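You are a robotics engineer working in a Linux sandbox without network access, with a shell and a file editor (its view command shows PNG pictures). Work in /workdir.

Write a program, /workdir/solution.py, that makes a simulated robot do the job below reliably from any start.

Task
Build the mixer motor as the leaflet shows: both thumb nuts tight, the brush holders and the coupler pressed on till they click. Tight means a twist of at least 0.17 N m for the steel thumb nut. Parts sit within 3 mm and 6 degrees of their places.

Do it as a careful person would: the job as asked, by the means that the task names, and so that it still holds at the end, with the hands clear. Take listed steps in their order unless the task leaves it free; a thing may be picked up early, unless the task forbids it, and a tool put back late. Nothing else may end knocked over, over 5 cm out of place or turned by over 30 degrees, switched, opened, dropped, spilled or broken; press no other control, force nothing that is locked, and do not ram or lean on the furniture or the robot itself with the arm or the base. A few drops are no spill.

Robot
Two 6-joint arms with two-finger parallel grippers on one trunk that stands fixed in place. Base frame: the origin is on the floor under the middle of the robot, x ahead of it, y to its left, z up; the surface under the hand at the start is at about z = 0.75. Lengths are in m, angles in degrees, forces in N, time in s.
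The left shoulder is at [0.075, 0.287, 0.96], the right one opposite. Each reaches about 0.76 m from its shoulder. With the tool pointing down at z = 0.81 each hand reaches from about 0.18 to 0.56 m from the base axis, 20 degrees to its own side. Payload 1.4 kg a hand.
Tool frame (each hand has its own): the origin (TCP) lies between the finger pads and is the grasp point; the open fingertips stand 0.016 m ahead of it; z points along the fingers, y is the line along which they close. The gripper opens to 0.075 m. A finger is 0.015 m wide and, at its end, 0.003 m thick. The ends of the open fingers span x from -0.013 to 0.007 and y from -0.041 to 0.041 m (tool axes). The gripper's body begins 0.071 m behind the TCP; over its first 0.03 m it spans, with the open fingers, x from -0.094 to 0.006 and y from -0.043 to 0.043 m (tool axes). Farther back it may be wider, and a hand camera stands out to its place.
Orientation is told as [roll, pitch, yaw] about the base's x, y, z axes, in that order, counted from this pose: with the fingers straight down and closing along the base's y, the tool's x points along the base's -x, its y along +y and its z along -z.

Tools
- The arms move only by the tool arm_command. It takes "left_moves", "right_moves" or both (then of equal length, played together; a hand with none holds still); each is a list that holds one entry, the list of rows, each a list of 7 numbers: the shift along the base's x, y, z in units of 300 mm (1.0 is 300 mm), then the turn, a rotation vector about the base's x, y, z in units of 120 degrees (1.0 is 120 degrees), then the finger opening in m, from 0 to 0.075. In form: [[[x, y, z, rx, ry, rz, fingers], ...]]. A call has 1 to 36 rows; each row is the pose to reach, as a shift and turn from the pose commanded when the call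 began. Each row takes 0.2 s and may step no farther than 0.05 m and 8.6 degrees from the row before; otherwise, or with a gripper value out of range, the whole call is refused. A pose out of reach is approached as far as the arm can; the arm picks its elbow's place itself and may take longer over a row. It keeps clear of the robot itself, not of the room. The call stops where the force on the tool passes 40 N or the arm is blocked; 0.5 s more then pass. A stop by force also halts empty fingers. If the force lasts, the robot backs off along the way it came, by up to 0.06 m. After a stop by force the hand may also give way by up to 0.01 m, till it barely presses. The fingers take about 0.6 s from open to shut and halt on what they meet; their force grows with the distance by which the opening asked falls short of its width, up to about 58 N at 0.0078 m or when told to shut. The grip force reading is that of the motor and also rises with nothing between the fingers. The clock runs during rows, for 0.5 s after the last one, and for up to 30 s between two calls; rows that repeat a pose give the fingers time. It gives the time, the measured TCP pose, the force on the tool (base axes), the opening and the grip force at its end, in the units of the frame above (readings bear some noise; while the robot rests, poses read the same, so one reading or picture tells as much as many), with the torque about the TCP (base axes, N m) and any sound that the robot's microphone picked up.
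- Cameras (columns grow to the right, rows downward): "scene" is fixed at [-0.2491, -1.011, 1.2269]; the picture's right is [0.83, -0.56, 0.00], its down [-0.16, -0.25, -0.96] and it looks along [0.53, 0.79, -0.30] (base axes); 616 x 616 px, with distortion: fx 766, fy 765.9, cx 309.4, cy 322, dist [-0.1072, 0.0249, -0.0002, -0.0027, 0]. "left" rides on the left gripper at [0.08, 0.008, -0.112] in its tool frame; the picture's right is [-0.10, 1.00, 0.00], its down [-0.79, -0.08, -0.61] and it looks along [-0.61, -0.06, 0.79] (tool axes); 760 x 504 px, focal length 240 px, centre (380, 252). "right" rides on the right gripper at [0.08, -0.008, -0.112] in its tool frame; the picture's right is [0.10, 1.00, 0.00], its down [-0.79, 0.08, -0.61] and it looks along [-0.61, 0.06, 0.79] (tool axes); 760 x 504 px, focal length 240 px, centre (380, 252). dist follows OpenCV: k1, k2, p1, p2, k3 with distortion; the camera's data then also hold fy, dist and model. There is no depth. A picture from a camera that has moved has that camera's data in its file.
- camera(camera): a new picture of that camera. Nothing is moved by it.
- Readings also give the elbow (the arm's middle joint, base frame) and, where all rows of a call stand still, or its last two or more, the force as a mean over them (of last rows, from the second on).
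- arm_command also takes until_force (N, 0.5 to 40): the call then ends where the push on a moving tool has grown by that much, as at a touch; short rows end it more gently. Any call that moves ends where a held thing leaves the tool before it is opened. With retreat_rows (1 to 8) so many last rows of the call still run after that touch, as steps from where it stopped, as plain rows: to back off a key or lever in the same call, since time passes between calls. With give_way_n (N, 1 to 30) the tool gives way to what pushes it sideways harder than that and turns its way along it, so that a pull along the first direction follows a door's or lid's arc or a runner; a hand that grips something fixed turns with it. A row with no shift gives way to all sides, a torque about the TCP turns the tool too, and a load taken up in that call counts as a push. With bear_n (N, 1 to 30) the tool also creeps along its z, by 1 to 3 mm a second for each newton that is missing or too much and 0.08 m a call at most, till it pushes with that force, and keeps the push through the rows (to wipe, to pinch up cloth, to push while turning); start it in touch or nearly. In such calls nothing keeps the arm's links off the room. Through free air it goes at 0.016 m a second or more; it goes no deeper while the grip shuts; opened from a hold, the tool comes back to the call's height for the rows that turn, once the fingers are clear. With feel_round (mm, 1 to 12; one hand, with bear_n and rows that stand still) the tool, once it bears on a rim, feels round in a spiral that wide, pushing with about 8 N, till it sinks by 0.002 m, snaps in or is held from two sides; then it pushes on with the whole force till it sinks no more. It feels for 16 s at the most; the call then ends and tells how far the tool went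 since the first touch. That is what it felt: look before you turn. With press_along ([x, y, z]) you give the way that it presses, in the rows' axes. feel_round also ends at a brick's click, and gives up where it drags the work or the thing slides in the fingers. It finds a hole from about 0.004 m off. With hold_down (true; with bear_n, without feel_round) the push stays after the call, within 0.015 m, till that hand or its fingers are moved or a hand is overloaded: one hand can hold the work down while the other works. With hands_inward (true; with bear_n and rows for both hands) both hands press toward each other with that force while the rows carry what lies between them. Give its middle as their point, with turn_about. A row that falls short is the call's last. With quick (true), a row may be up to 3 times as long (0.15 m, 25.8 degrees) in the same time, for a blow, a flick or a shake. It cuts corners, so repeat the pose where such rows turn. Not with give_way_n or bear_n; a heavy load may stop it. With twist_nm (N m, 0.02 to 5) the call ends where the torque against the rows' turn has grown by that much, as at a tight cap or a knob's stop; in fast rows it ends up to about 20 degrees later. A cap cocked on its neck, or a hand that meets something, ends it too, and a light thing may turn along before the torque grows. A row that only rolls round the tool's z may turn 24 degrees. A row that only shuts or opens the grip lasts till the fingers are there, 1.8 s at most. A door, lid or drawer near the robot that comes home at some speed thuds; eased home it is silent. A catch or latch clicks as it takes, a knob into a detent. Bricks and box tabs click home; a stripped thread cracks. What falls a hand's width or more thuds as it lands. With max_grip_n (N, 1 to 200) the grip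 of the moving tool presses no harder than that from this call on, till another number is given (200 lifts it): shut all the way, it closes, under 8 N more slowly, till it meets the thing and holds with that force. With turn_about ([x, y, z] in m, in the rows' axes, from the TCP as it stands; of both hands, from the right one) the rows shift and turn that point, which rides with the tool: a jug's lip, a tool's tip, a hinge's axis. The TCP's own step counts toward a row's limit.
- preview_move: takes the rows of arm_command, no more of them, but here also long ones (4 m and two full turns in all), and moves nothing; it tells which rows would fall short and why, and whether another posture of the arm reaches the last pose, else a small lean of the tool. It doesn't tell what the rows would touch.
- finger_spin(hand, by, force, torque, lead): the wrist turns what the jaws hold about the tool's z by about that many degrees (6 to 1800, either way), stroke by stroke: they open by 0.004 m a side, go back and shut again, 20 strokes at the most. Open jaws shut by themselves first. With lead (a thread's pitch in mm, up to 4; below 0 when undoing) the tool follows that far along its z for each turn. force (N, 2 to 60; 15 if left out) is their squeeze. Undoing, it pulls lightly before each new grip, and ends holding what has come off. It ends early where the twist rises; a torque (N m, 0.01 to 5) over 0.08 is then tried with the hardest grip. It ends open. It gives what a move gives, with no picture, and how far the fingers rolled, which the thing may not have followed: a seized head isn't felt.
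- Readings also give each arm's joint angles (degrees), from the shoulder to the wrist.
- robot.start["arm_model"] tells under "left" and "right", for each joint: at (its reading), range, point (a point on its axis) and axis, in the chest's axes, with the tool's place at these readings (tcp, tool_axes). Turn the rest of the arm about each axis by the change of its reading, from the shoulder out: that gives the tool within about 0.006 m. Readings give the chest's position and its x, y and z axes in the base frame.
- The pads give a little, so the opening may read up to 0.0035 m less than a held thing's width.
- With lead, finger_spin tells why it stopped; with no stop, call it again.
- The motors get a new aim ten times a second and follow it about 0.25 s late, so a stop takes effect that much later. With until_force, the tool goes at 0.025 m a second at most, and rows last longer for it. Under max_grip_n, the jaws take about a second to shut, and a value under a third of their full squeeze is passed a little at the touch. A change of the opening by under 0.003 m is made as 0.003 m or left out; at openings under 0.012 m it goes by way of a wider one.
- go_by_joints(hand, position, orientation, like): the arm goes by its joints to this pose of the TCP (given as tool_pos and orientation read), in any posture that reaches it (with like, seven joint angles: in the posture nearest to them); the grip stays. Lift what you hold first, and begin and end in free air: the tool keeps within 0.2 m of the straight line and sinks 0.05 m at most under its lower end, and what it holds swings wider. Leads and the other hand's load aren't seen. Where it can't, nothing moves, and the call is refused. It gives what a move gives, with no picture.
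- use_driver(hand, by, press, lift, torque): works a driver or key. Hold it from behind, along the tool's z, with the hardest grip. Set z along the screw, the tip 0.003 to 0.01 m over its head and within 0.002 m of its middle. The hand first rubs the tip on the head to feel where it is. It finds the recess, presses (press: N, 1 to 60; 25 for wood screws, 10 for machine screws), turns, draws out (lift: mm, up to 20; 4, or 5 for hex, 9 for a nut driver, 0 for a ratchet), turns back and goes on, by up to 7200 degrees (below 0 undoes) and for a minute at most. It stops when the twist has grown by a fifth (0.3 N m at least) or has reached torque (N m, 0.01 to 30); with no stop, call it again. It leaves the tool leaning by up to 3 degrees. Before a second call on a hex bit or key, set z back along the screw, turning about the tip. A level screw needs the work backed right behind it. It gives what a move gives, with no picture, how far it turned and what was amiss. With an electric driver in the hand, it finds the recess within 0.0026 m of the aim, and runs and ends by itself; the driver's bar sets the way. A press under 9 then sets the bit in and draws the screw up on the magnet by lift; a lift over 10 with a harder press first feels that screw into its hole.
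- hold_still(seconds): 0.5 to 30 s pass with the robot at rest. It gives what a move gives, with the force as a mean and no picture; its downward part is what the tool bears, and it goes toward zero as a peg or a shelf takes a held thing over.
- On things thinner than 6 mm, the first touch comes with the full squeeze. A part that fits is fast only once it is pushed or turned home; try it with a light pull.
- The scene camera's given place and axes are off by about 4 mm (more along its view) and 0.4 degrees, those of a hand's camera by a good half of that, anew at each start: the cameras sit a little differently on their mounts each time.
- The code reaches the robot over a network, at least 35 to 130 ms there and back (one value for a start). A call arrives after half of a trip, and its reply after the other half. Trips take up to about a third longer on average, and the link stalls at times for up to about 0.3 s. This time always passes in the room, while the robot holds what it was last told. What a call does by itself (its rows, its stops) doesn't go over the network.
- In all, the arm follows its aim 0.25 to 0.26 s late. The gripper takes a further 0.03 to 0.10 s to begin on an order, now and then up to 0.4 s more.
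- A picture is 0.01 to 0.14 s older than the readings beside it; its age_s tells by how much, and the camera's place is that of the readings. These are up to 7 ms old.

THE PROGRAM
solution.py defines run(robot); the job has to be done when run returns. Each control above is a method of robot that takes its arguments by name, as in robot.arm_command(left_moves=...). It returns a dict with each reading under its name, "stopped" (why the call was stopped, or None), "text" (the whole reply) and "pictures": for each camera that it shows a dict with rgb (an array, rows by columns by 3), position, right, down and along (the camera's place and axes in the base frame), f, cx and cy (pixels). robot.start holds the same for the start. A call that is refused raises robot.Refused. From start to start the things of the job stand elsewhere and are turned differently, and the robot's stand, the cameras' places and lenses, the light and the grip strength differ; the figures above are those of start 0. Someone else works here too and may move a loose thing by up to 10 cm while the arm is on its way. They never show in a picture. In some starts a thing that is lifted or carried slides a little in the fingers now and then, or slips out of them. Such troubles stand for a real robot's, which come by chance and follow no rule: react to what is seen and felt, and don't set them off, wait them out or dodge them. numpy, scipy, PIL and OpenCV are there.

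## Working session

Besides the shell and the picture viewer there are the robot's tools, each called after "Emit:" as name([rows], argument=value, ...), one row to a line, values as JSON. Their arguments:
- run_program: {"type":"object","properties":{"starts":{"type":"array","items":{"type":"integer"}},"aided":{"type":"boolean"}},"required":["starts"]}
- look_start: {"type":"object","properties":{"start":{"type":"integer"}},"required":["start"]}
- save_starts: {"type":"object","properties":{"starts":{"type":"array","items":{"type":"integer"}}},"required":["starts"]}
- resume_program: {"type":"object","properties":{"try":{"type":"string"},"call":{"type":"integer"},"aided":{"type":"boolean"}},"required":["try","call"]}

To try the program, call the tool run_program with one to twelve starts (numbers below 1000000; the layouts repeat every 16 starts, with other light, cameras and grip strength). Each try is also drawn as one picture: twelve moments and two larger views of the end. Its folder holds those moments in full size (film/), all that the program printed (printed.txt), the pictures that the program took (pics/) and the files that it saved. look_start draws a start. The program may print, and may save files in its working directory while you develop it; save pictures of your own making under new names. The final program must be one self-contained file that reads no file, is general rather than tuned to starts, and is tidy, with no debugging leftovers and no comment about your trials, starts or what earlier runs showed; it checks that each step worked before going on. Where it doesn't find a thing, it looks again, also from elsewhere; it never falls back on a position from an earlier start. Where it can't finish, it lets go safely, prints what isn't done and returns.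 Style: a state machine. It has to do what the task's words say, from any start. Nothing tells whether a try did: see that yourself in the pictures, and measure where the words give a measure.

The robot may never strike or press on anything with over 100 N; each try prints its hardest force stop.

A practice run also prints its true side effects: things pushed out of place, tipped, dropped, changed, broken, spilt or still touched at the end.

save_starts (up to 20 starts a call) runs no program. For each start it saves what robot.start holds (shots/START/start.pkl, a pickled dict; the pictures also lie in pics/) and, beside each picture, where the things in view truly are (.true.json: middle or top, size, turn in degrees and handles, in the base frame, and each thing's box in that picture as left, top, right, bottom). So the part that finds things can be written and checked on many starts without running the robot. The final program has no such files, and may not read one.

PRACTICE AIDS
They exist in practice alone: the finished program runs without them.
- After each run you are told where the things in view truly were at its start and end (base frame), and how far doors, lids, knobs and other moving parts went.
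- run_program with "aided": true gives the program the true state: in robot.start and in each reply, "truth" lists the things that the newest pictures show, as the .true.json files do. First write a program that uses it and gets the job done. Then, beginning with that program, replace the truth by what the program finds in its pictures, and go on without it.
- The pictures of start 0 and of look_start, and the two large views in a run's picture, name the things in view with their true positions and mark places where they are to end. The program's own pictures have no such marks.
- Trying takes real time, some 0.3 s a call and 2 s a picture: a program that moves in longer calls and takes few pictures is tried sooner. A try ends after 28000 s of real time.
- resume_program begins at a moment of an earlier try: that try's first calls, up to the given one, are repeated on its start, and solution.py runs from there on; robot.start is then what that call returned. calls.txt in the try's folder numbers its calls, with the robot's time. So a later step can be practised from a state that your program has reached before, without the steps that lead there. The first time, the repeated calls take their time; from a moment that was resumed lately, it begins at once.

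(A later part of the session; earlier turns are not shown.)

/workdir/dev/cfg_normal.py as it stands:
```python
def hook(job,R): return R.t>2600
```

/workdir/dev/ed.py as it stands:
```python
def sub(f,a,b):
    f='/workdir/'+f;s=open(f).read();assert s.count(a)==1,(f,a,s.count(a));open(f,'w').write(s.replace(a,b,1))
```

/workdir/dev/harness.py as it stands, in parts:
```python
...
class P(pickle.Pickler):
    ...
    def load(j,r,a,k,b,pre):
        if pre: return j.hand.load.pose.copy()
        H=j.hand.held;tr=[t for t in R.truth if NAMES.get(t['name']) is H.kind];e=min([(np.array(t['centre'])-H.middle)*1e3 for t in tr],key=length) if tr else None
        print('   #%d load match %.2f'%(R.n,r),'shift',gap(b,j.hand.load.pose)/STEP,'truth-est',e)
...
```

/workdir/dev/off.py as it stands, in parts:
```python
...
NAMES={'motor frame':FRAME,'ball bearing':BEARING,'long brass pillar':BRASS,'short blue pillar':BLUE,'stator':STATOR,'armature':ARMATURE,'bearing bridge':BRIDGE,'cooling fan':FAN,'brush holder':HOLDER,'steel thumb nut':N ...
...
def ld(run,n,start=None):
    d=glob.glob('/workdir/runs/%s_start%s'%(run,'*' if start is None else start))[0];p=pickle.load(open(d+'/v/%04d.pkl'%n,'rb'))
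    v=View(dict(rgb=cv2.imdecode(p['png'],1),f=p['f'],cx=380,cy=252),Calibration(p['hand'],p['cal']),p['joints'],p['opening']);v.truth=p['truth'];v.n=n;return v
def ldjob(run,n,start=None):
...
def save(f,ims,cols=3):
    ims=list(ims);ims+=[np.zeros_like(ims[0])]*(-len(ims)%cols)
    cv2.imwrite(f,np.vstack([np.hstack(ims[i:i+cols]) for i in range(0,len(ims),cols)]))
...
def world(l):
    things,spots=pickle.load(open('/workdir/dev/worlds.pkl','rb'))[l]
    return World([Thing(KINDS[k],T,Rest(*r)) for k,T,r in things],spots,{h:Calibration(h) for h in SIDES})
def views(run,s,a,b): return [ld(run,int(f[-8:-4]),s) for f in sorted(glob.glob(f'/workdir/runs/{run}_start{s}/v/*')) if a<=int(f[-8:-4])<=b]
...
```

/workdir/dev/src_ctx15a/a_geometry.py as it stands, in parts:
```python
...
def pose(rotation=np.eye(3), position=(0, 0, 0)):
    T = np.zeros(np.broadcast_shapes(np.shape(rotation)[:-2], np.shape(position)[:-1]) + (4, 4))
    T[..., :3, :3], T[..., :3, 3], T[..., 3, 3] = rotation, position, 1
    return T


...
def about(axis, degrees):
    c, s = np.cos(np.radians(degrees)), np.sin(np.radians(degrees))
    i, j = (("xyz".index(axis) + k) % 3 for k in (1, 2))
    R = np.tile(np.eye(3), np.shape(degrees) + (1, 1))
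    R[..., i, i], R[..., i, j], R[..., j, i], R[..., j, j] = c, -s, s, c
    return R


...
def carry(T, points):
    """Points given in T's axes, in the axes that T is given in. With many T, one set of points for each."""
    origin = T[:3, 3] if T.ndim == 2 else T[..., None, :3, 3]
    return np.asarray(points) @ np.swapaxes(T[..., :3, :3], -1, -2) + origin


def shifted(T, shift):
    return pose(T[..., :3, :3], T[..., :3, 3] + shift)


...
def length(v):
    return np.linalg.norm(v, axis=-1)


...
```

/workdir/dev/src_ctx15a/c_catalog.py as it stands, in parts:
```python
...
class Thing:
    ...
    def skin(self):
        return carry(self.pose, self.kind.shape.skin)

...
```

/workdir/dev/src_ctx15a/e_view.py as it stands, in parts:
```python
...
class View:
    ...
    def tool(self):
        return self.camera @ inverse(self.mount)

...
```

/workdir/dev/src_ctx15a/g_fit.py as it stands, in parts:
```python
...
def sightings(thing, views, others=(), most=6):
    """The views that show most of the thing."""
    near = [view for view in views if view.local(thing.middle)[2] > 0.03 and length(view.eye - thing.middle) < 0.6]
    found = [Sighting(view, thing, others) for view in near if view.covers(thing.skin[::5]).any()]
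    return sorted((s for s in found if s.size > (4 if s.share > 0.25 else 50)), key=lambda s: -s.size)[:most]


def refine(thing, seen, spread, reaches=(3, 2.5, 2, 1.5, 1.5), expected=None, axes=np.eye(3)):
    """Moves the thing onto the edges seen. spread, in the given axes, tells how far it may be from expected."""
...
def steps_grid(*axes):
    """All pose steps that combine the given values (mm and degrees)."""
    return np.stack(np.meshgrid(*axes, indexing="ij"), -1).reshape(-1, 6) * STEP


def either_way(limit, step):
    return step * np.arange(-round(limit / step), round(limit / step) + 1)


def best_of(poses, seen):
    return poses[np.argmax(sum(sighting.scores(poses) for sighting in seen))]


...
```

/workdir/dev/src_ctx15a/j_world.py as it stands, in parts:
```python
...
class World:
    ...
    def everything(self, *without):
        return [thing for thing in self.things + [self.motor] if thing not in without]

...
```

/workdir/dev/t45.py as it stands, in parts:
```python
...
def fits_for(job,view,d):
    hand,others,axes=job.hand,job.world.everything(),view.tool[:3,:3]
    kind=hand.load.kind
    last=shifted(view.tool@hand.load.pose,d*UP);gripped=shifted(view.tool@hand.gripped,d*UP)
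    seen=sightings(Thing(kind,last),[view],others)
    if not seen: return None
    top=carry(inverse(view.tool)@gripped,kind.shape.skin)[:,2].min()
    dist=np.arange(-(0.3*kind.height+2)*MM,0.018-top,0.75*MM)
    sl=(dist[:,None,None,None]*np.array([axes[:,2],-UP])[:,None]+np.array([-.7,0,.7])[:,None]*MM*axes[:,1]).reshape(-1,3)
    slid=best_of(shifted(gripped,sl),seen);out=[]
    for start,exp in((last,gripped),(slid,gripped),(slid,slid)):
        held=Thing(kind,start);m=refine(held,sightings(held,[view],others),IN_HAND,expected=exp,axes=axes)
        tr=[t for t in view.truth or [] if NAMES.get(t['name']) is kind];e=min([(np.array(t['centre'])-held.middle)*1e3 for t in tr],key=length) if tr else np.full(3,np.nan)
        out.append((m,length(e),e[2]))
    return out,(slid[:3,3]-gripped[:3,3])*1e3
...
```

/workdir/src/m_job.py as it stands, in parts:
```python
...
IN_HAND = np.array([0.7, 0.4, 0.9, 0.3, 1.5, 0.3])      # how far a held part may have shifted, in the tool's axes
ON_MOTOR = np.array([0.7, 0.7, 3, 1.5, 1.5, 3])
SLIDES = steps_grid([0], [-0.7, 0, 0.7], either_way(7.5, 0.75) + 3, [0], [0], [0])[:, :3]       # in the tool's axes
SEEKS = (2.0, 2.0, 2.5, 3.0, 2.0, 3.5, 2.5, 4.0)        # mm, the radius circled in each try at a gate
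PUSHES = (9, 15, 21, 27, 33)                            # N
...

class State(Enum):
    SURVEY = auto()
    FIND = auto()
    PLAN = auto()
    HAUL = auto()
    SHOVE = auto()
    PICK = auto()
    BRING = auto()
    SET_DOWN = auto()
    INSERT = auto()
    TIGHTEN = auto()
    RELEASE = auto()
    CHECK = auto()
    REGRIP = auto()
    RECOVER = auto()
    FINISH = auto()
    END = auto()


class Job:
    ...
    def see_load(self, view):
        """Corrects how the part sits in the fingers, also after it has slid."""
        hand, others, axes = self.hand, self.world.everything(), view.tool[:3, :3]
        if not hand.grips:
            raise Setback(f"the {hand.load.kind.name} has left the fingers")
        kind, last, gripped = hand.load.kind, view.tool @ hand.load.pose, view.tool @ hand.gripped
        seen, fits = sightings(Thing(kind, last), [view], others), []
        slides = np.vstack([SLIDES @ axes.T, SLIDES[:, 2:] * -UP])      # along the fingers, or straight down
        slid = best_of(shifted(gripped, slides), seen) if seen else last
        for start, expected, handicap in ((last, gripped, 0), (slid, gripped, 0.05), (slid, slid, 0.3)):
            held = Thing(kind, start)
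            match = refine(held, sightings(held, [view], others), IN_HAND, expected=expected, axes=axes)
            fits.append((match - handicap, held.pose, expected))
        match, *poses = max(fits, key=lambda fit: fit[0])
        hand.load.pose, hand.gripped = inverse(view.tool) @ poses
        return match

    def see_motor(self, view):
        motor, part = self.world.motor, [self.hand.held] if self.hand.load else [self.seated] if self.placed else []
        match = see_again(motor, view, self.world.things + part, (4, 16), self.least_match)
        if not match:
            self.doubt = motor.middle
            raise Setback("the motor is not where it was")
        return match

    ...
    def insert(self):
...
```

```bash
cd /workdir && cat > dev/t46.py <<'E'
import pickle,numpy as np,collections
np.set_printoptions(suppress=True,precision=2,linewidth=200)
R=pickle.load(open('/tmp/t45_045.pkl','rb'))+pickle.load(open('/tmp/t45_041.pkl','rb'))
print('no made-up slide: cases where the slid fit is better by >0.08')
for run,s,n,k,d,p,o,sl in R:
    if d==0 and o[2][0]-max(o[0][0],o[1][0]-.05)>.08: print(run,s,n,k,p,np.array(o).ravel(),sl)
S=collections.defaultdict(list)
for run,s,n,k,d,p,o,sl in R:
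    if d>0: S[k].append((o[2][0]-max(o[0][0],o[1][0]-.05),o[2][1],min(o[0][1],o[1][1]),o[2][0],o[0][0]))
for k,v in S.items():
    v=np.array(v);print(k,len(v),'gain pct',np.percentile(v[:,0],[5,25,50,75]),'slid err pct',np.nanpercentile(v[:,1],[50,90,97]),'unslid err',np.nanmedian(v[:,2]),'m slid',np.median(v[:,3]).round(2),'m unslid',np.percentile(v[:,4],[50,90]))
E
python3 dev/t46.py
```

```text
no made-up slide: cases where the slid fit is better by >0.08
045 122 449 blue pillar 20 [ 0.28  1.55  1.28  0.32  0.81  0.3   0.5   3.14 -1.64] [-0.94 -1.01  3.29]
045 123 372 blue pillar 16 [ 0.36  1.35 -1.14  0.35  1.48 -1.33  0.49  2.23 -2.01] [ 0.4  -0.68  1.2 ]
045 124 266 brush holder 56 [0.37 0.72 0.17 0.56 1.24 1.08 0.6  1.94 1.23] [-0.61  1.07 -1.02]
045 125 203 brass pillar 0 [ 0.56  1.46 -0.74  0.63  1.48 -0.89  0.71  3.   -2.39] [0.61 0.36 2.15]
045 126 253 brush holder 4 [0.34 0.58 0.43 0.39 0.44 0.41 0.46 0.5  0.48] [ 0.42  0.56 -0.1 ]
045 127 171 brush holder 0 [ 0.11  1.69 -0.64  0.4   1.34 -0.56  0.5   2.58 -1.63] [-0.46 -0.53  2.15]
045 127 234 brush holder 0 [0.41 0.66 0.45 0.47 0.86 0.52 0.51 1.07 0.49] [ 0.46  0.52 -0.11]
045 128 353 blue pillar 16 [ 0.08  1.65  1.44  0.31  1.56  0.23  0.5   1.97 -1.87] [ 0.13 -1.16  3.37]
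045 129 316 brass pillar -8 [ 0.21  3.12  2.73  0.55  2.78  2.06  0.76  2.1  -0.2 ] [0.3  0.77 2.87]
045 129 360 armature 8 [  0.07  33.65 -33.39   0.14  33.48 -30.83   0.21   7.02   5.44] [  4.87  -1.55 -38.77]
045 129 403 armature 8 [  0.09  32.88 -32.75   0.12  31.94 -30.31   0.34   4.69   2.71] [  0.29  -0.64 -36.09]
045 129 443 armature 8 [  0.1   32.83 -32.73   0.1   32.13 -30.83   0.36   7.08   5.55] [  0.    0.  -39.1]
045 129 509 armature 8 [  0.11  32.96 -32.9    0.17  32.09 -30.26   0.43   6.61   5.32] [ -0.69  -0.12 -39.09]
045 129 552 armature 8 [  0.12  32.63 -32.55   0.15  32.53 -30.14   0.51   3.64   3.04] [ -0.7    0.01 -36.08]
045 129 562 armature 8 [  0.02  33.04 -31.36   0.04  33.28 -30.6    0.19  18.22 -17.  ] [  0.22   1.47 -14.27]
043 112 162 brush holder -44 [ 0.61  1.15  0.2   0.62  1.09  0.11  0.7   0.98 -0.42] [0.41 0.7  0.51]
043 113 354 brass pillar 0 [0.53 1.53 0.65 0.63 1.57 0.81 0.69 2.58 1.87] [ 0.66 -0.23 -1.6 ]
041 104 84 thumb nut 0 [ 0.22  3.69 -3.55  0.4   2.82 -2.22  0.62  0.76  0.11] [ 0.    0.   -3.55]
041 107 372 blue pillar 16 [ 0.34  1.13 -0.32  0.44  1.15 -0.49  0.56  1.96 -1.61] [ 0.27 -0.84  1.93]
041 108 408 blue pillar -4 [ 0.7   1.33  0.34  0.73  1.28  0.28  0.81  2.74 -1.64] [-0.63 -0.31  2.75]
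041 108 431 blue pillar 16 [ 0.08  1.66 -0.32  0.28  1.66 -1.35  0.48  4.25 -3.36] [ 0.08 -1.18  3.37]
041 109 169 brush holder -44 [ 0.56  1.46  0.39  0.6   1.36  0.45  0.66  1.8  -0.98] [ 0.07 -1.5   1.69]
041 109 332 blue pillar 24 [ 0.5   2.08  0.57  0.5   2.06  0.51  0.6   1.08 -0.45] [-0.07 -1.07  1.83]
041 111 219 brush holder 0 [0.36 1.27 0.16 0.4  1.02 0.23 0.47 0.93 0.62] [ 0.46  0.52 -0.86]
039 90 284 brush holder 0 [ 0.49  2.1   0.16  0.5   1.94  0.03  0.57  2.13 -0.3 ] [0.49 0.5  0.65]
039 91 284 brass pillar 0 [ 0.54  1.4   1.35  0.6   1.09  1.06  0.65  1.27 -0.56] [-0.59  0.38  2.15]
039 91 384 blue pillar 16 [ 0.47  0.68 -0.43  0.51  0.67 -0.45  0.59  1.54 -1.27] [ 0.41 -0.67  1.2 ]
039 93 164 brush holder -44 [ 0.54  0.91  0.22  0.58  0.97  0.27  0.66  1.42 -1.2 ] [-0.06  1.5   1.69]
039 95 282 brass pillar 0 [0.6  1.53 0.99 0.68 1.52 1.06 0.73 2.05 1.56] [ 0.52 -0.47 -0.84]
039 95 405 blue pillar -12 [0.6  1.04 0.7  0.66 1.15 0.73 0.71 1.86 1.39] [ 0.47  0.52 -0.99]
brush holder 155 gain pct [-0.04  0.12  0.18  0.23] slid err pct [ 1.65  5.26 10.41] unslid err 4.0434651996856985 m slid 0.55 m unslid [0.24 0.41]
brass pillar 72 gain pct [0.28 0.43 0.5  0.56] slid err pct [1.41 2.81 3.15] unslid err 8.563271491919664 m slid 0.75 m unslid [0.11 0.21]
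bearing 75 gain pct [-0.01  0.01  0.03  0.06] slid err pct [1.39 2.3  2.99] unslid err 1.9238000532577333 m slid 0.76 m unslid [0.67 0.82]
stator 34 gain pct [0.08 0.13 0.15 0.19] slid err pct [1.86 2.59 2.82] unslid err 3.0773132819705644 m slid 0.57 m unslid [0.13 0.18]
armature 35 gain pct [0.1  0.35 0.44 0.49] slid err pct [2.07 7.07 9.85] unslid err 34.01325254186016 m slid 0.53 m unslid [0.07 0.1 ]
blue pillar 61 gain pct [0.11 0.2  0.24 0.33] slid err pct [1.54 2.85 3.31] unslid err 3.7260526469647326 m slid 0.69 m unslid [0.16 0.26]
bridge 29 gain pct [0.01 0.02 0.04 0.07] slid err pct [1.25 2.   2.1 ] unslid err 1.977035821813213 m slid 0.57 m unslid [0.36 0.62]
thumb nut 72 gain pct [0.04 0.11 0.15 0.2 ] slid err pct [1.57 2.27 3.31] unslid err 2.4247087387289588 m slid 0.64 m unslid [0.22 0.37]
fan 27 gain pct [-0.02  0.04  0.08  0.1 ] slid err pct [1.53 2.47 4.22] unslid err 2.705923609908671 m slid 0.45 m unslid [0.1  0.15]
coupler 47 gain pct [-0.05  0.14  0.25  0.36] slid err pct [1.25 2.75 7.1 ] unslid err 3.316204024614011 m slid 0.62 m unslid [0.08 0.43]
```

```bash
cd /workdir && cat > dev/t47.py <<'E'
from off import *
def variant(job,view,tilts,loose):
    hand,others,axes=job.hand,job.world.everything(),view.tool[:3,:3]
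    kind=hand.load.kind;last=view.tool@hand.load.pose;gripped=view.tool@hand.gripped
    seen=sightings(Thing(kind,last),[view],others)
    if not seen: return None
    top=carry(hand.gripped,kind.shape.skin)[:,2].min()
    dist=np.arange(-(0.3*kind.height+2)*MM,0.018-top,0.75*MM)
    sl=(dist[:,None,None,None]*np.array([axes[:,2],-UP])[:,None]+np.array([-.7,0,.7])[:,None]*MM*axes[:,1]).reshape(-1,3)
    P=np.vstack([shifted(view.tool@pose(about('y',t))@hand.gripped,sl) for t in tilts])
    slid=best_of(P,seen)
    held=Thing(kind,slid);m=refine(held,sightings(held,[view],others),IN_HAND*loose,expected=slid,axes=axes)
    t=[t for t in view.truth if NAMES.get(t['name']) is kind][0]
    return '%.2f %s tilt %.0f/%d'%(m,(np.array(t['centre'])-held.middle)*1e3,np.degrees(np.arccos(held.pose[2,2])),t['tilt'])
for n0,ns in((360,(361,366,368)),(403,(404,406,408)),(443,(444,)),(509,(510,)),(552,(553,))):
    j=ldjob('045',n0,129)
    for n in ns:
        try: v=ld('045',n,129)
        except: continue
        print(n,*[variant(j,v,t,l) for t,l in(((0,),1),((0,),3),((-6,-3,0,3,6),1),((-6,-3,0,3,6),3))],sep=' | ')
j=ldjob('045',360,129);ims=[]
for n in(361,366,404):
    v=ld('045',n,129);ims.append(v.rgb[:,130:630,::-1])
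save('dev/a.png',ims)
E
python3 dev/t47.py
```

```text
361 | 0.21 [-3.87 -2.19  5.44] tilt 1/4 | 0.31 [-3.1  -1.98  3.83] tilt 2/4 | 0.21 [-3.87 -2.19  5.44] tilt 1/4 | 0.31 [-3.1  -1.98  3.83] tilt 2/4
366 | 0.27 [-3.48 -1.43  5.2 ] tilt 1/4 | 0.35 [-2.71 -1.22  3.5 ] tilt 2/4 | 0.27 [-3.48 -1.43  5.2 ] tilt 1/4 | 0.35 [-2.71 -1.22  3.5 ] tilt 2/4
368 | 0.30 [-4.07 -0.94  5.47] tilt 1/4 | 0.38 [-3.41 -0.73  4.18] tilt 2/4 | 0.30 [-3.49 -0.93  3.85] tilt 6/4 | 0.35 [-3.   -0.7   3.03] tilt 6/4
404 | 0.34 [-2.38 -3.    2.71] tilt 2/2 | 0.38 [-1.8  -2.53  1.1 ] tilt 2/2 | 0.34 [-2.38 -3.    2.71] tilt 2/2 | 0.38 [-1.8  -2.53  1.1 ] tilt 2/2
406 | 0.41 [-2.   -2.64  3.29] tilt 2/2 | 0.45 [-1.57 -2.26  2.03] tilt 2/2 | 0.41 [-2.   -2.64  3.29] tilt 2/2 | 0.45 [-1.57 -2.26  2.03] tilt 2/2
408 | 0.45 [-2.11 -1.41  1.54] tilt 1/1 | 0.50 [-1.45 -0.94 -0.2 ] tilt 1/1 | 0.45 [-2.11 -1.41  1.54] tilt 1/1 | 0.50 [-1.45 -0.94 -0.2 ] tilt 1/1
444 | 0.36 [-1.75 -4.04  5.55] tilt 3/3 | 0.47 [-1.44 -2.76  2.21] tilt 4/3 | 0.44 [-1.33 -2.95  3.06] tilt 6/3 | 0.47 [-1.27 -2.5   1.74] tilt 5/3
510 | 0.43 [-0.07 -3.91  5.32] tilt 2/2 | 0.49 [-0.4  -2.85  2.67] tilt 2/2 | 0.43 [-0.07 -3.91  5.32] tilt 2/2 | 0.49 [-0.4  -2.85  2.67] tilt 2/2
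553 | 0.51 [-1.28 -1.55  3.04] tilt 2/2 | 0.52 [-1.25 -1.15  2.19] tilt 2/2 | 0.51 [-1.28 -1.55  3.04] tilt 2/2 | 0.52 [-1.25 -1.15  2.19] tilt 2/2
```

View /workdir/dev/a.png

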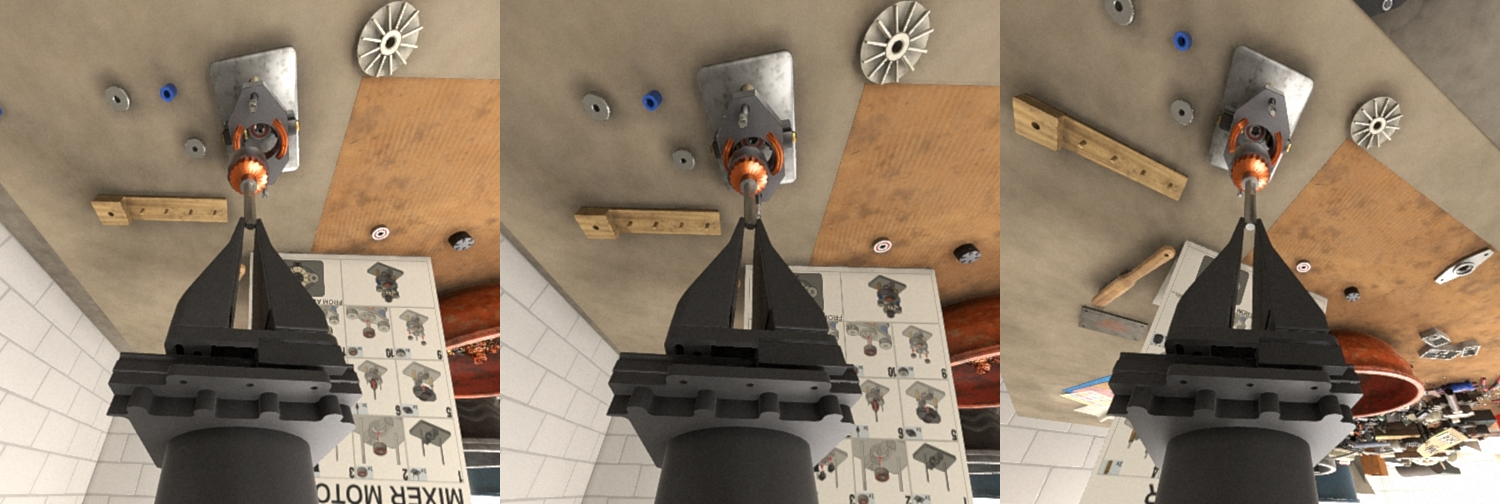

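```bash
cd /workdir && sed -i 's/for start,exp in((last,gripped),(slid,gripped),(slid,slid)):/for start,exp,lo in((last,gripped,1),(slid,gripped,1),(slid,slid,1),(slid,slid,2.5)):/; s/IN_HAND,expected=exp/IN_HAND*lo,expected=exp/' dev/t45.py && (timeout 550 python3 dev/t45.py 045,043 > /tmp/a.txt 2>&1 &); timeout 550 python3 dev/t45.py 041,039 2>&1 | tail -3; sleep 8; cat > dev/t46.py <<'E'
import pickle,numpy as np,collections
np.set_printoptions(suppress=True,precision=2,linewidth=200)
R=pickle.load(open('/tmp/t45_045.pkl','rb'))+pickle.load(open('/tmp/t45_041.pkl','rb'))
for h in(2,3):
  for name,f in (('-.3',lambda m:m-.3),('rel',lambda m:max(m-.3,m/2))):
    print('== hyp',h,name);S=collections.defaultdict(list)
    for run,s,n,k,d,p,o,sl in R:
        sc=[o[0][0],o[1][0]-.05,f(o[h][0])];i=int(np.argmax(sc));e=[o[0],o[1],o[h]][i][1]
        if d==0 and i==2: print('  lock',run,s,n,k,p,np.array([o[0],o[1],o[h]])[:,:2].ravel())
        if d>0: S[k].append(e)
    print('  ',{k[:5]:np.nanpercentile(v,[50,90]).round(1).tolist() for k,v in S.items()})
E
python3 dev/t46.py
```

```text
670
== hyp 2 -.3
  lock 045 129 509 armature 8 [ 0.11 32.96  0.17 32.09  0.43  6.61]
  lock 045 129 552 armature 8 [ 0.12 32.63  0.15 32.53  0.51  3.64]
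   {'brush': [4.2, 6.5], 'brass': [1.5, 2.9], 'beari': [1.9, 2.8], 'stato': [2.9, 4.1], 'armat': [2.1, 52.1], 'blue ': [3.3, 4.8], 'bridg': [2.0, 2.5], 'thumb': [2.4, 3.4], 'fan': [2.7, 3.6], 'coupl': [2.7, 4.4]}
== hyp 2 rel
  lock 045 129 360 armature 8 [ 0.07 33.65  0.14 33.48  0.21  7.02]
  lock 045 129 403 armature 8 [ 0.09 32.88  0.12 31.94  0.34  4.69]
  lock 045 129 443 armature 8 [ 0.1  32.83  0.1  32.13  0.36  7.08]
  lock 045 129 509 armature 8 [ 0.11 32.96  0.17 32.09  0.43  6.61]
  lock 045 129 552 armature 8 [ 0.12 32.63  0.15 32.53  0.51  3.64]
  lock 045 129 562 armature 8 [ 0.02 33.04  0.04 33.28  0.19 18.22]
  lock 041 108 431 blue pillar 16 [0.08 1.66 0.28 1.66 0.48 4.25]
   {'brush': [3.9, 6.5], 'brass': [1.5, 2.9], 'beari': [1.9, 2.8], 'stato': [2.9, 4.1], 'armat': [2.1, 8.1], 'blue ': [3.2, 4.7], 'bridg': [2.0, 2.5], 'thumb': [2.4, 3.4], 'fan': [2.7, 3.6], 'coupl': [2.7, 4.1]}
== hyp 3 -.3
  lock 045 129 443 armature 8 [ 0.1  32.83  0.1  32.13  0.45  4.45]
  lock 045 129 509 armature 8 [ 0.11 32.96  0.17 32.09  0.49  4.46]
  lock 045 129 552 armature 8 [ 0.12 32.63  0.15 32.53  0.52  2.92]
  lock 043 115 811 coupler -8 [0.29 1.28 0.35 0.96 0.68 2.82]
  lock 041 104 84 thumb nut 0 [0.22 3.69 0.4  2.82 0.7  1.37]
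  lock 041 108 431 blue pillar 16 [0.08 1.66 0.28 1.66 0.53 4.37]
   {'brush': [4.1, 6.5], 'brass': [1.3, 2.6], 'beari': [1.9, 2.8], 'stato': [2.9, 4.1], 'armat': [1.8, 22.7], 'blue ': [3.0, 4.6], 'bridg': [2.0, 2.5], 'thumb': [2.4, 3.4], 'fan': [2.7, 3.6], 'coupl': [1.8, 4.0]}
== hyp 3 rel
  lock 045 128 353 blue pillar 16 [0.08 1.65 0.31 1.56 0.54 2.17]
  lock 045 129 360 armature 8 [ 0.07 33.65  0.14 33.48  0.3   5.81]
  lock 045 129 403 armature 8 [ 0.09 32.88  0.12 31.94  0.37  3.53]
  lock 045 129 443 armature 8 [ 0.1  32.83  0.1  32.13  0.45  4.45]
  lock 045 129 509 armature 8 [ 0.11 32.96  0.17 32.09  0.49  4.46]
  lock 045 129 552 armature 8 [ 0.12 32.63  0.15 32.53  0.52  2.92]
  lock 045 129 562 armature 8 [ 0.02 33.04  0.04 33.28  0.2  16.84]
  lock 045 129 572 armature 8 [ 0.05 35.76  0.08 28.28  0.13 52.46]
  lock 043 115 811 coupler -8 [0.29 1.28 0.35 0.96 0.68 2.82]
  lock 041 104 84 thumb nut 0 [0.22 3.69 0.4  2.82 0.7  1.37]
  lock 041 108 431 blue pillar 16 [0.08 1.66 0.28 1.66 0.53 4.37]
   {'brush': [3.8, 6.3], 'brass': [1.3, 2.6], 'beari': [1.9, 2.8], 'stato': [2.9, 4.1], 'armat': [1.8, 7.1], 'blue ': [2.9, 4.6], 'bridg': [2.0, 2.5], 'thumb': [2.4, 3.4], 'fan': [2.7, 3.6], 'coupl': [1.8, 3.7]}
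```

```bash
cd /workdir && python3 - <<'E'
import sys; sys.path.insert(0,'dev')
from ed import sub
f='src/m_job.py'
sub(f,"""SLIDES = steps_grid([0], [-0.7, 0, 0.7], either_way(7.5, 0.75) + 3, [0], [0], [0])[:, :3]       # in the tool's axes
""","")
sub(f,"""        slides = np.vstack([SLIDES @ axes.T, SLIDES[:, 2:] * -UP])      # along the fingers, or straight down
        slid = best_of(shifted(gripped, slides), seen) if seen else last
        for start, expected, handicap in ((last, gripped, 0), (slid, gripped, 0.05), (slid, slid, 0.3)):
            held = Thing(kind, start)
            match = refine(held, sightings(held, [view], others), IN_HAND, expected=expected, axes=axes)
            fits.append((match - handicap, held.pose, expected))
""","""        slid = best_of(shifted(gripped, slides(Thing(kind, hand.gripped), axes)), seen) if seen else last
        for start, expected, handicap in ((last, gripped, 0), (slid, gripped, 0.05), (slid, slid, 0.3)):
            held, spread = Thing(kind, start), IN_HAND * (1 if expected is gripped else 2)
            match = refine(held, sightings(held, [view], others), spread, expected=expected, axes=axes)
            fits.append((match - min(handicap, max(match / 2, 0.12)), held.pose, expected))
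""")
sub(f,"""

class State(Enum):""","""

def slides(load, axes):
    \"\"\"The shifts, along the fingers or straight down, after which a part would still be between the fingers.\"\"\"
    distances = np.arange(-(0.3 * load.kind.height + 2) * MM, 0.018 - load.skin[:, 2].min(), 0.75 * MM)
    along = np.vstack([np.outer(distances, axes[:, 2]), np.outer(distances, -UP)])
    return np.vstack([along + aside * MM * axes[:, 1] for aside in (-0.7, 0, 0.7)])


class State(Enum):""")
E
cat > dev/t48.py <<'E'
# replay see_load over whole INSERT states
from off import *
import sys,re
res=[]
for run in sys.argv[1].split(','):
  for d in sorted(glob.glob(f'/workdir/runs/{run}_start*')):
    s=int(d.split('start')[-1]);cks=sorted(int(os.path.basename(f)[:4]) for f in glob.glob(d+'/ck/*'))
    old={}
    for l in open(d+'/out.txt'):
        m=re.match(r'\s+#(\d+) load match (\S+) shift \[([^\]]+)\] truth-est \[(.*)\]',l)
        if m: old[int(m[1])]=np.array([float(x) for x in m[4].split()])
    for f in sorted(glob.glob(d+'/ck/*_INSERT.pkl')):
        n=int(os.path.basename(f)[:4]);end=min([c for c in cks if c>n]+[9999]);j=ldjob(run,n,s)
        if not j.hand.load: continue
        for v in views(run,s,n+1,end):
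            if v.n not in old: continue
            g=j.hand.gripped.copy();j.hand.joints=v.joints;j.hand.width,j.hand.opening=.05,0
            m=j.see_load(v)
            try: j.see_motor(v)
            except Setback: pass
            H=j.hand.held;e=min([(np.array(t['centre'])-H.middle)*1e3 for t in v.truth if NAMES.get(t['name']) is H.kind] or [np.full(3,np.nan)],key=length)
            res.append((run,s,v.n,H.kind.name,length(e),length(old[v.n])))
            if length(gap(g,j.hand.gripped)[:3])>1e-5: print('lock',run,s,v.n,H.kind.name,'score %.2f'%m,gap(g,j.hand.gripped)[:3]*1e3,'err',e,'old',old[v.n],flush=True)
a=np.array([r[4:] for r in res]);print(len(a),'new',np.nanpercentile(a[:,0],[50,90,99,99.8]),'old',np.nanpercentile(a[:,1],[50,90,99,99.8]))
E
(timeout 570 python3 dev/t48.py 045,043 > /tmp/a.txt 2>&1 &); timeout 570 python3 dev/t48.py 041,039 2>&1 | tail -30; sleep 5; tail -30 /tmp/a.txt
```

```text
lock 041 108 432 blue pillar score 0.26 [ 0.  -0.7 -3.5] err [ 1.4   2.25 -3.41] old [ 0.88  0.37 -1.41]
lock 041 110 281 brush holder score 0.16 [-0.    0.7  -5.15] err [ 1.41 -0.54 -4.44] old [0.78 0.2  0.44]
1125 new [1.23 2.19 3.02 4.31] old [1.22 2.15 2.83 3.3 ]
lock 045 128 354 blue pillar score 0.27 [-0.  -0.7 -3.5] err [-0.34  0.59 -1.93] old [-0.74 -1.37  0.27]
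lock 045 129 361 armature score 0.14 [-0.  -0.7 39.1] err [-3.62 -2.08  4.89] old [  0.52  -4.13 -33.39]
lock 045 129 404 armature score 0.18 [ 3.71 -0.26 35.91] err [-2.03 -2.7   1.74] old [ -0.93  -2.78 -32.75]
lock 045 129 444 armature score 0.21 [ 3.02 -0.22 38.98] err [-1.57 -3.39  3.88] old [ -1.5   -2.03 -32.73]
lock 045 129 510 armature score 0.24 [ 4.23  0.25 38.87] err [-0.25 -3.35  3.93] old [ -1.1   -1.63 -32.9 ]
```

```bash
cd /workdir && python3 - <<'E'
import sys; sys.path.insert(0,'dev')
from ed import sub
f='src/m_job.py'
sub(f,"""        for start, expected, handicap in ((last, gripped, 0), (slid, gripped, 0.05), (slid, slid, 0.3)):
            held, spread = Thing(kind, start), IN_HAND * (1 if expected is gripped else 2)
            match = refine(held, sightings(held, [view], others), spread, expected=expected, axes=axes)
            fits.append((match - min(handicap, max(match / 2, 0.12)), held.pose, expected))
""","""        proof = np.interp(length(gap(gripped, slid)[:3]) / MM, (7, 15), (0.3, 0.12))    # a short slide is hard to see
        for start, expected, handicap in ((last, gripped, 0), (slid, gripped, 0.05), (slid, slid, proof)):
            held, spread = Thing(kind, start), IN_HAND * (1 if expected is gripped else 1.5)
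            match = refine(held, sightings(held, [view], others), spread, expected=expected, axes=axes)
            fits.append((match - handicap, held.pose, expected))
""")
E
(timeout 570 python3 dev/t48.py 045,043 > /tmp/a.txt 2>&1 &); timeout 570 python3 dev/t48.py 041,039,037 2>&1 | tail -30; sleep 5; tail -30 /tmp/a.txt
```

```text
1676 new [1.24 2.29 3.87 4.29] old [1.24 2.3  4.08 4.53]
lock 045 129 361 armature score 0.14 [-0.  -0.7 39.1] err [-3.77 -2.12  5.19] old [  0.52  -4.13 -33.39]
lock 045 129 404 armature score 0.24 [ 3.71 -0.26 35.91] err [-2.21 -2.84  2.23] old [ -0.93  -2.78 -32.75]
lock 045 129 444 armature score 0.28 [ 3.02 -0.22 38.98] err [-1.66 -3.77  4.9 ] old [ -1.5   -2.03 -32.73]
lock 045 129 510 armature score 0.34 [ 4.23  0.25 38.87] err [-0.18 -3.62  4.59] old [ -1.1   -1.63 -32.9 ]
1167 new [1.2  2.54 8.11 8.68] old [ 1.21  2.7  33.24 33.75]
1167 new [1.2  2.6  8.11 8.68] old [ 1.21  2.7  33.24 33.75]
```

```bash
cd /workdir && cat > dev/cfg.py <<'E'
RESUME={129:('045',360)}
def hook(job,R): return job.state is State.PLAN and job.stages[0][0].kind is BLUE or R.t>1100
E
sed -n 355,364p runs/045_start129/calls.txt | cut -c1-150; ls runs/045_start129/ck | grep -A1 -B1 0360
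```

```text
355 565.3 s arm_command
356 566.1 s arm_command
357 567.0 s arm_command
358 568.0 s arm_command
359 569.4 s arm_command
360 572.1 s arm_command
361 572.2 s camera
362 573.7 s arm_command
363 574.5 s arm_command
364 575.4 s arm_command
0359_BRING.pkl
0360_INSERT.pkl
0400_RECOVER.pkl
```

Emit:
resume_program(try="045_start129", call=360, aided=true)

```text
start 129: the program ran to its end; ended at 595 s after 16 calls; force stops 0; side effects: none; picture: runs/046_start129/film.png
truly, at the start (base frame, m): motor frame middle [0.529, -0.022, 0.804], turned 167.0 degrees; ball bearing middle [0.399, 0.271, 0.755], turned -171.0 degrees; ball bearing middle [0.581, 0.128, 0.755], turned -88.0 degrees; long brass pillar middle [0.619, -0.279, 0.769], turned 1.0 degrees; short blue pillar middle [0.408, -0.398, 0.76], turned -12.0 degrees; long brass pillar middle [0.429, -0.119, 0.769], turned 81.0 degrees; short blue pillar middle [0.402, -0.001, 0.76], turned 80.0 degrees; stator middle [0.474, 0.169, 0.766], turned -113.0 degrees; armature middle [0.467, -0.357, 0.811], turned 171.0 degrees; bearing bridge middle [0.427, 0.382, 0.756], turned 2.0 degrees; cooling fan middle [0.341, 0.041, 0.759], turned -66.0 degrees; brush holder middle [0.483, -0.269, 0.758], turned 138.0 degrees; steel thumb nut middle [0.446, -0.16, 0.757], turned 106.0 degrees; brush holder middle [0.6, -0.231, 0.758], turned -122.0 degrees; steel thumb nut middle [0.393, -0.239, 0.757], turned -35.0 degrees; black coupler middle [0.592, 0.268, 0.759], turned -148.0 degrees
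truly, at the end (base frame, m): motor frame middle [0.415, -0.079, 0.804], turned -170.0 degrees; ball bearing middle [0.416, -0.079, 0.774], turned 144.0 degrees; ball bearing middle [0.581, 0.128, 0.755], turned -88.0 degrees; long brass pillar middle [0.455, -0.072, 0.783], turned 5.0 degrees; short blue pillar middle [0.408, -0.398, 0.76], turned -12.0 degrees; long brass pillar middle [0.377, -0.086, 0.783], turned 110.0 degrees; short blue pillar middle [0.386, -0.18, 0.76], turned 77.0 degrees; stator middle [0.415, -0.079, 0.812], turned -170.0 degrees; armature middle [0.415, -0.079, 0.829], turned -171.0 degrees; bearing bridge middle [0.427, 0.382, 0.756], turned 2.0 degrees; cooling fan middle [0.341, 0.041, 0.759], turned -66.0 degrees; brush holder middle [0.42, -0.107, 0.783], turned 10.0 degrees; steel thumb nut middle [0.446, -0.16, 0.757], turned 106.0 degrees; brush holder middle [0.411, -0.052, 0.783], turned -170.0 degrees; steel thumb nut middle [0.393, -0.239, 0.757], turned -35.0 degrees; black coupler middle [0.592, 0.268, 0.759], turned -148.0 degrees
end State.PLAN left 8 t 594.7 calls 376 real 42 MB 236
```

```bash
cd /workdir && cut -c1-200 runs/046_start129/out.txt; cp dev/cfg_normal.py dev/cfg.py
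```

```text
resumed /workdir/runs/045_start129/ck/0360_INSERT.pkl
== #360 INSERT t=0 real=0 cpu=1 
   #361 load match 0.11 shift [-0.87 -1.44 39.3   0.15 -1.24 -0.02] truth-est [-3.9  -2.17  5.47]
   #361 motor match 0.44 shift [ 1.29  2.46 -0.6  -0.   -0.34  0.38] part at [-2.9  10.25 78.06]  armature (0.6 9.0 z0 83.5) t4 y-1
   #362 work () at [-0.61  2.62 82.78] miss [-1.09  1.    2.24  0.6  -0.01  0.07] F [ 1.5  1.1 -2.4]
   #363 load match 0.23 shift [ 0.49  0.14 -0.18 -0.33  0.19  0.03] truth-est [-3.41 -1.72  5.62]
   #363 motor match 0.42 shift [ 0.08  0.19  0.17 -0.05 -0.04  0.09] part at [-0.08  2.6  82.73]  armature (2.3 1.6 z0 88.5) t3 y-1
   #364 work (0.002,) at [ 1.96  0.13 67.85] miss [ 0.3  -0.89  4.15  0.56 -0.65  0.03] F [ 0.   0.2 -3. ]
   #365 load match 0.31 shift [ 0.07 -0.1  -0.14 -0.11 -0.06  0.01] truth-est [-3.33 -0.98  5.38]
   #365 motor match 0.41 shift [ 0.19 -0.81 -0.02 -0.06 -0.1  -0.25] part at [ 2.01 -0.52 68.  ]  armature (3.8 -1.7 z0 73.5) t3 y-1
   #366 work () at [ 2.19 -0.35 44.68] miss [ 0.54 -0.89  4.31  0.39 -0.68 -0.23] F [ 2.1  1.2 -1.9]
   #367 load match 0.35 shift [ 0.41  0.04  0.04 -0.08  0.35  0.01] truth-est [-3.33 -0.74  4.78]
   #367 motor match 0.38 shift [-0.17 -0.45  0.48  0.05  0.23  0.09] part at [ 2.48 -0.98 44.12]  armature (3.8 -1.7 z0 49.5) t3 y-1
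   #368 work (0.002,) at [ 2.21 -0.87 32.61] miss [ 1.18 -0.91  3.38  0.19 -0.47 -0.18] F [-3.3 -1.8 -4. ]
   #369 load match 0.34 shift [-0.06  0.22  0.08  0.03  0.1  -0.  ] truth-est [-3.5  -0.76  5.36]
   #369 motor match 0.37 shift [-0.3  -0.25  0.15 -0.04  0.09 -0.03] part at [ 1.81 -1.24 32.38]  armature (3.8 -1.7 z0 38.5) t3 y-1
   #370 work () at [ 1.   -1.05 31.56] miss [ 0.24 -1.27  2.42  0.18 -0.39 -0.21] F [ 1.3  0.6 -1.7]
   #371 load match 0.34 shift [-0.01 -0.01 -0.02  0.06 -0.04 -0.01] truth-est [-3.18  0.21  5.16]
   #371 motor match 0.38 shift [ 0.21 -0.38 -0.17 -0.06 -0.1  -0.04] part at [ 1.09 -1.41 31.76]  armature (2.6 -2.5 z0 37.5) t3 y-1
   #372 work (0.002,) at [-0.11 -1.36 17.9 ] miss [ 0.02 -1.95  3.11  0.25 -0.05 -0.27] F [ 0.6  0.4 -2.3]
   #373 load match 0.36 shift [-0.18  0.08 -0.06  0.16 -0.16 -0.02] truth-est [-3.02 -1.26  4.94]
   #373 motor match 0.38 shift [-0.51  0.69 -0.25  0.12  0.09  0.13] part at [-0.65 -0.65 18.22]  armature (1.8 -1.3 z0 23.5) t4 y-1
== #373 RELEASE t=592 real=37 cpu=4 
   #374 fingers 18.0 -> 18.0 0.1
   #376 motor match 0.42 shift [ 0.53 -0.4  -0.9  -0.13 -0.13 -0.04] part at None None
   #376 FITTED armature 1 match 0.51 [0.38 0.4  1.67]  armature (-0.0 0.0 z0 17.5) t0 y-1
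   TRUTH frame [0.415, -0.079] -170.0 t0: armature (-0.0 0.0 z0 17.5) t0 y-1
== #376 PLAN t=595 real=42 cpu=4 
```

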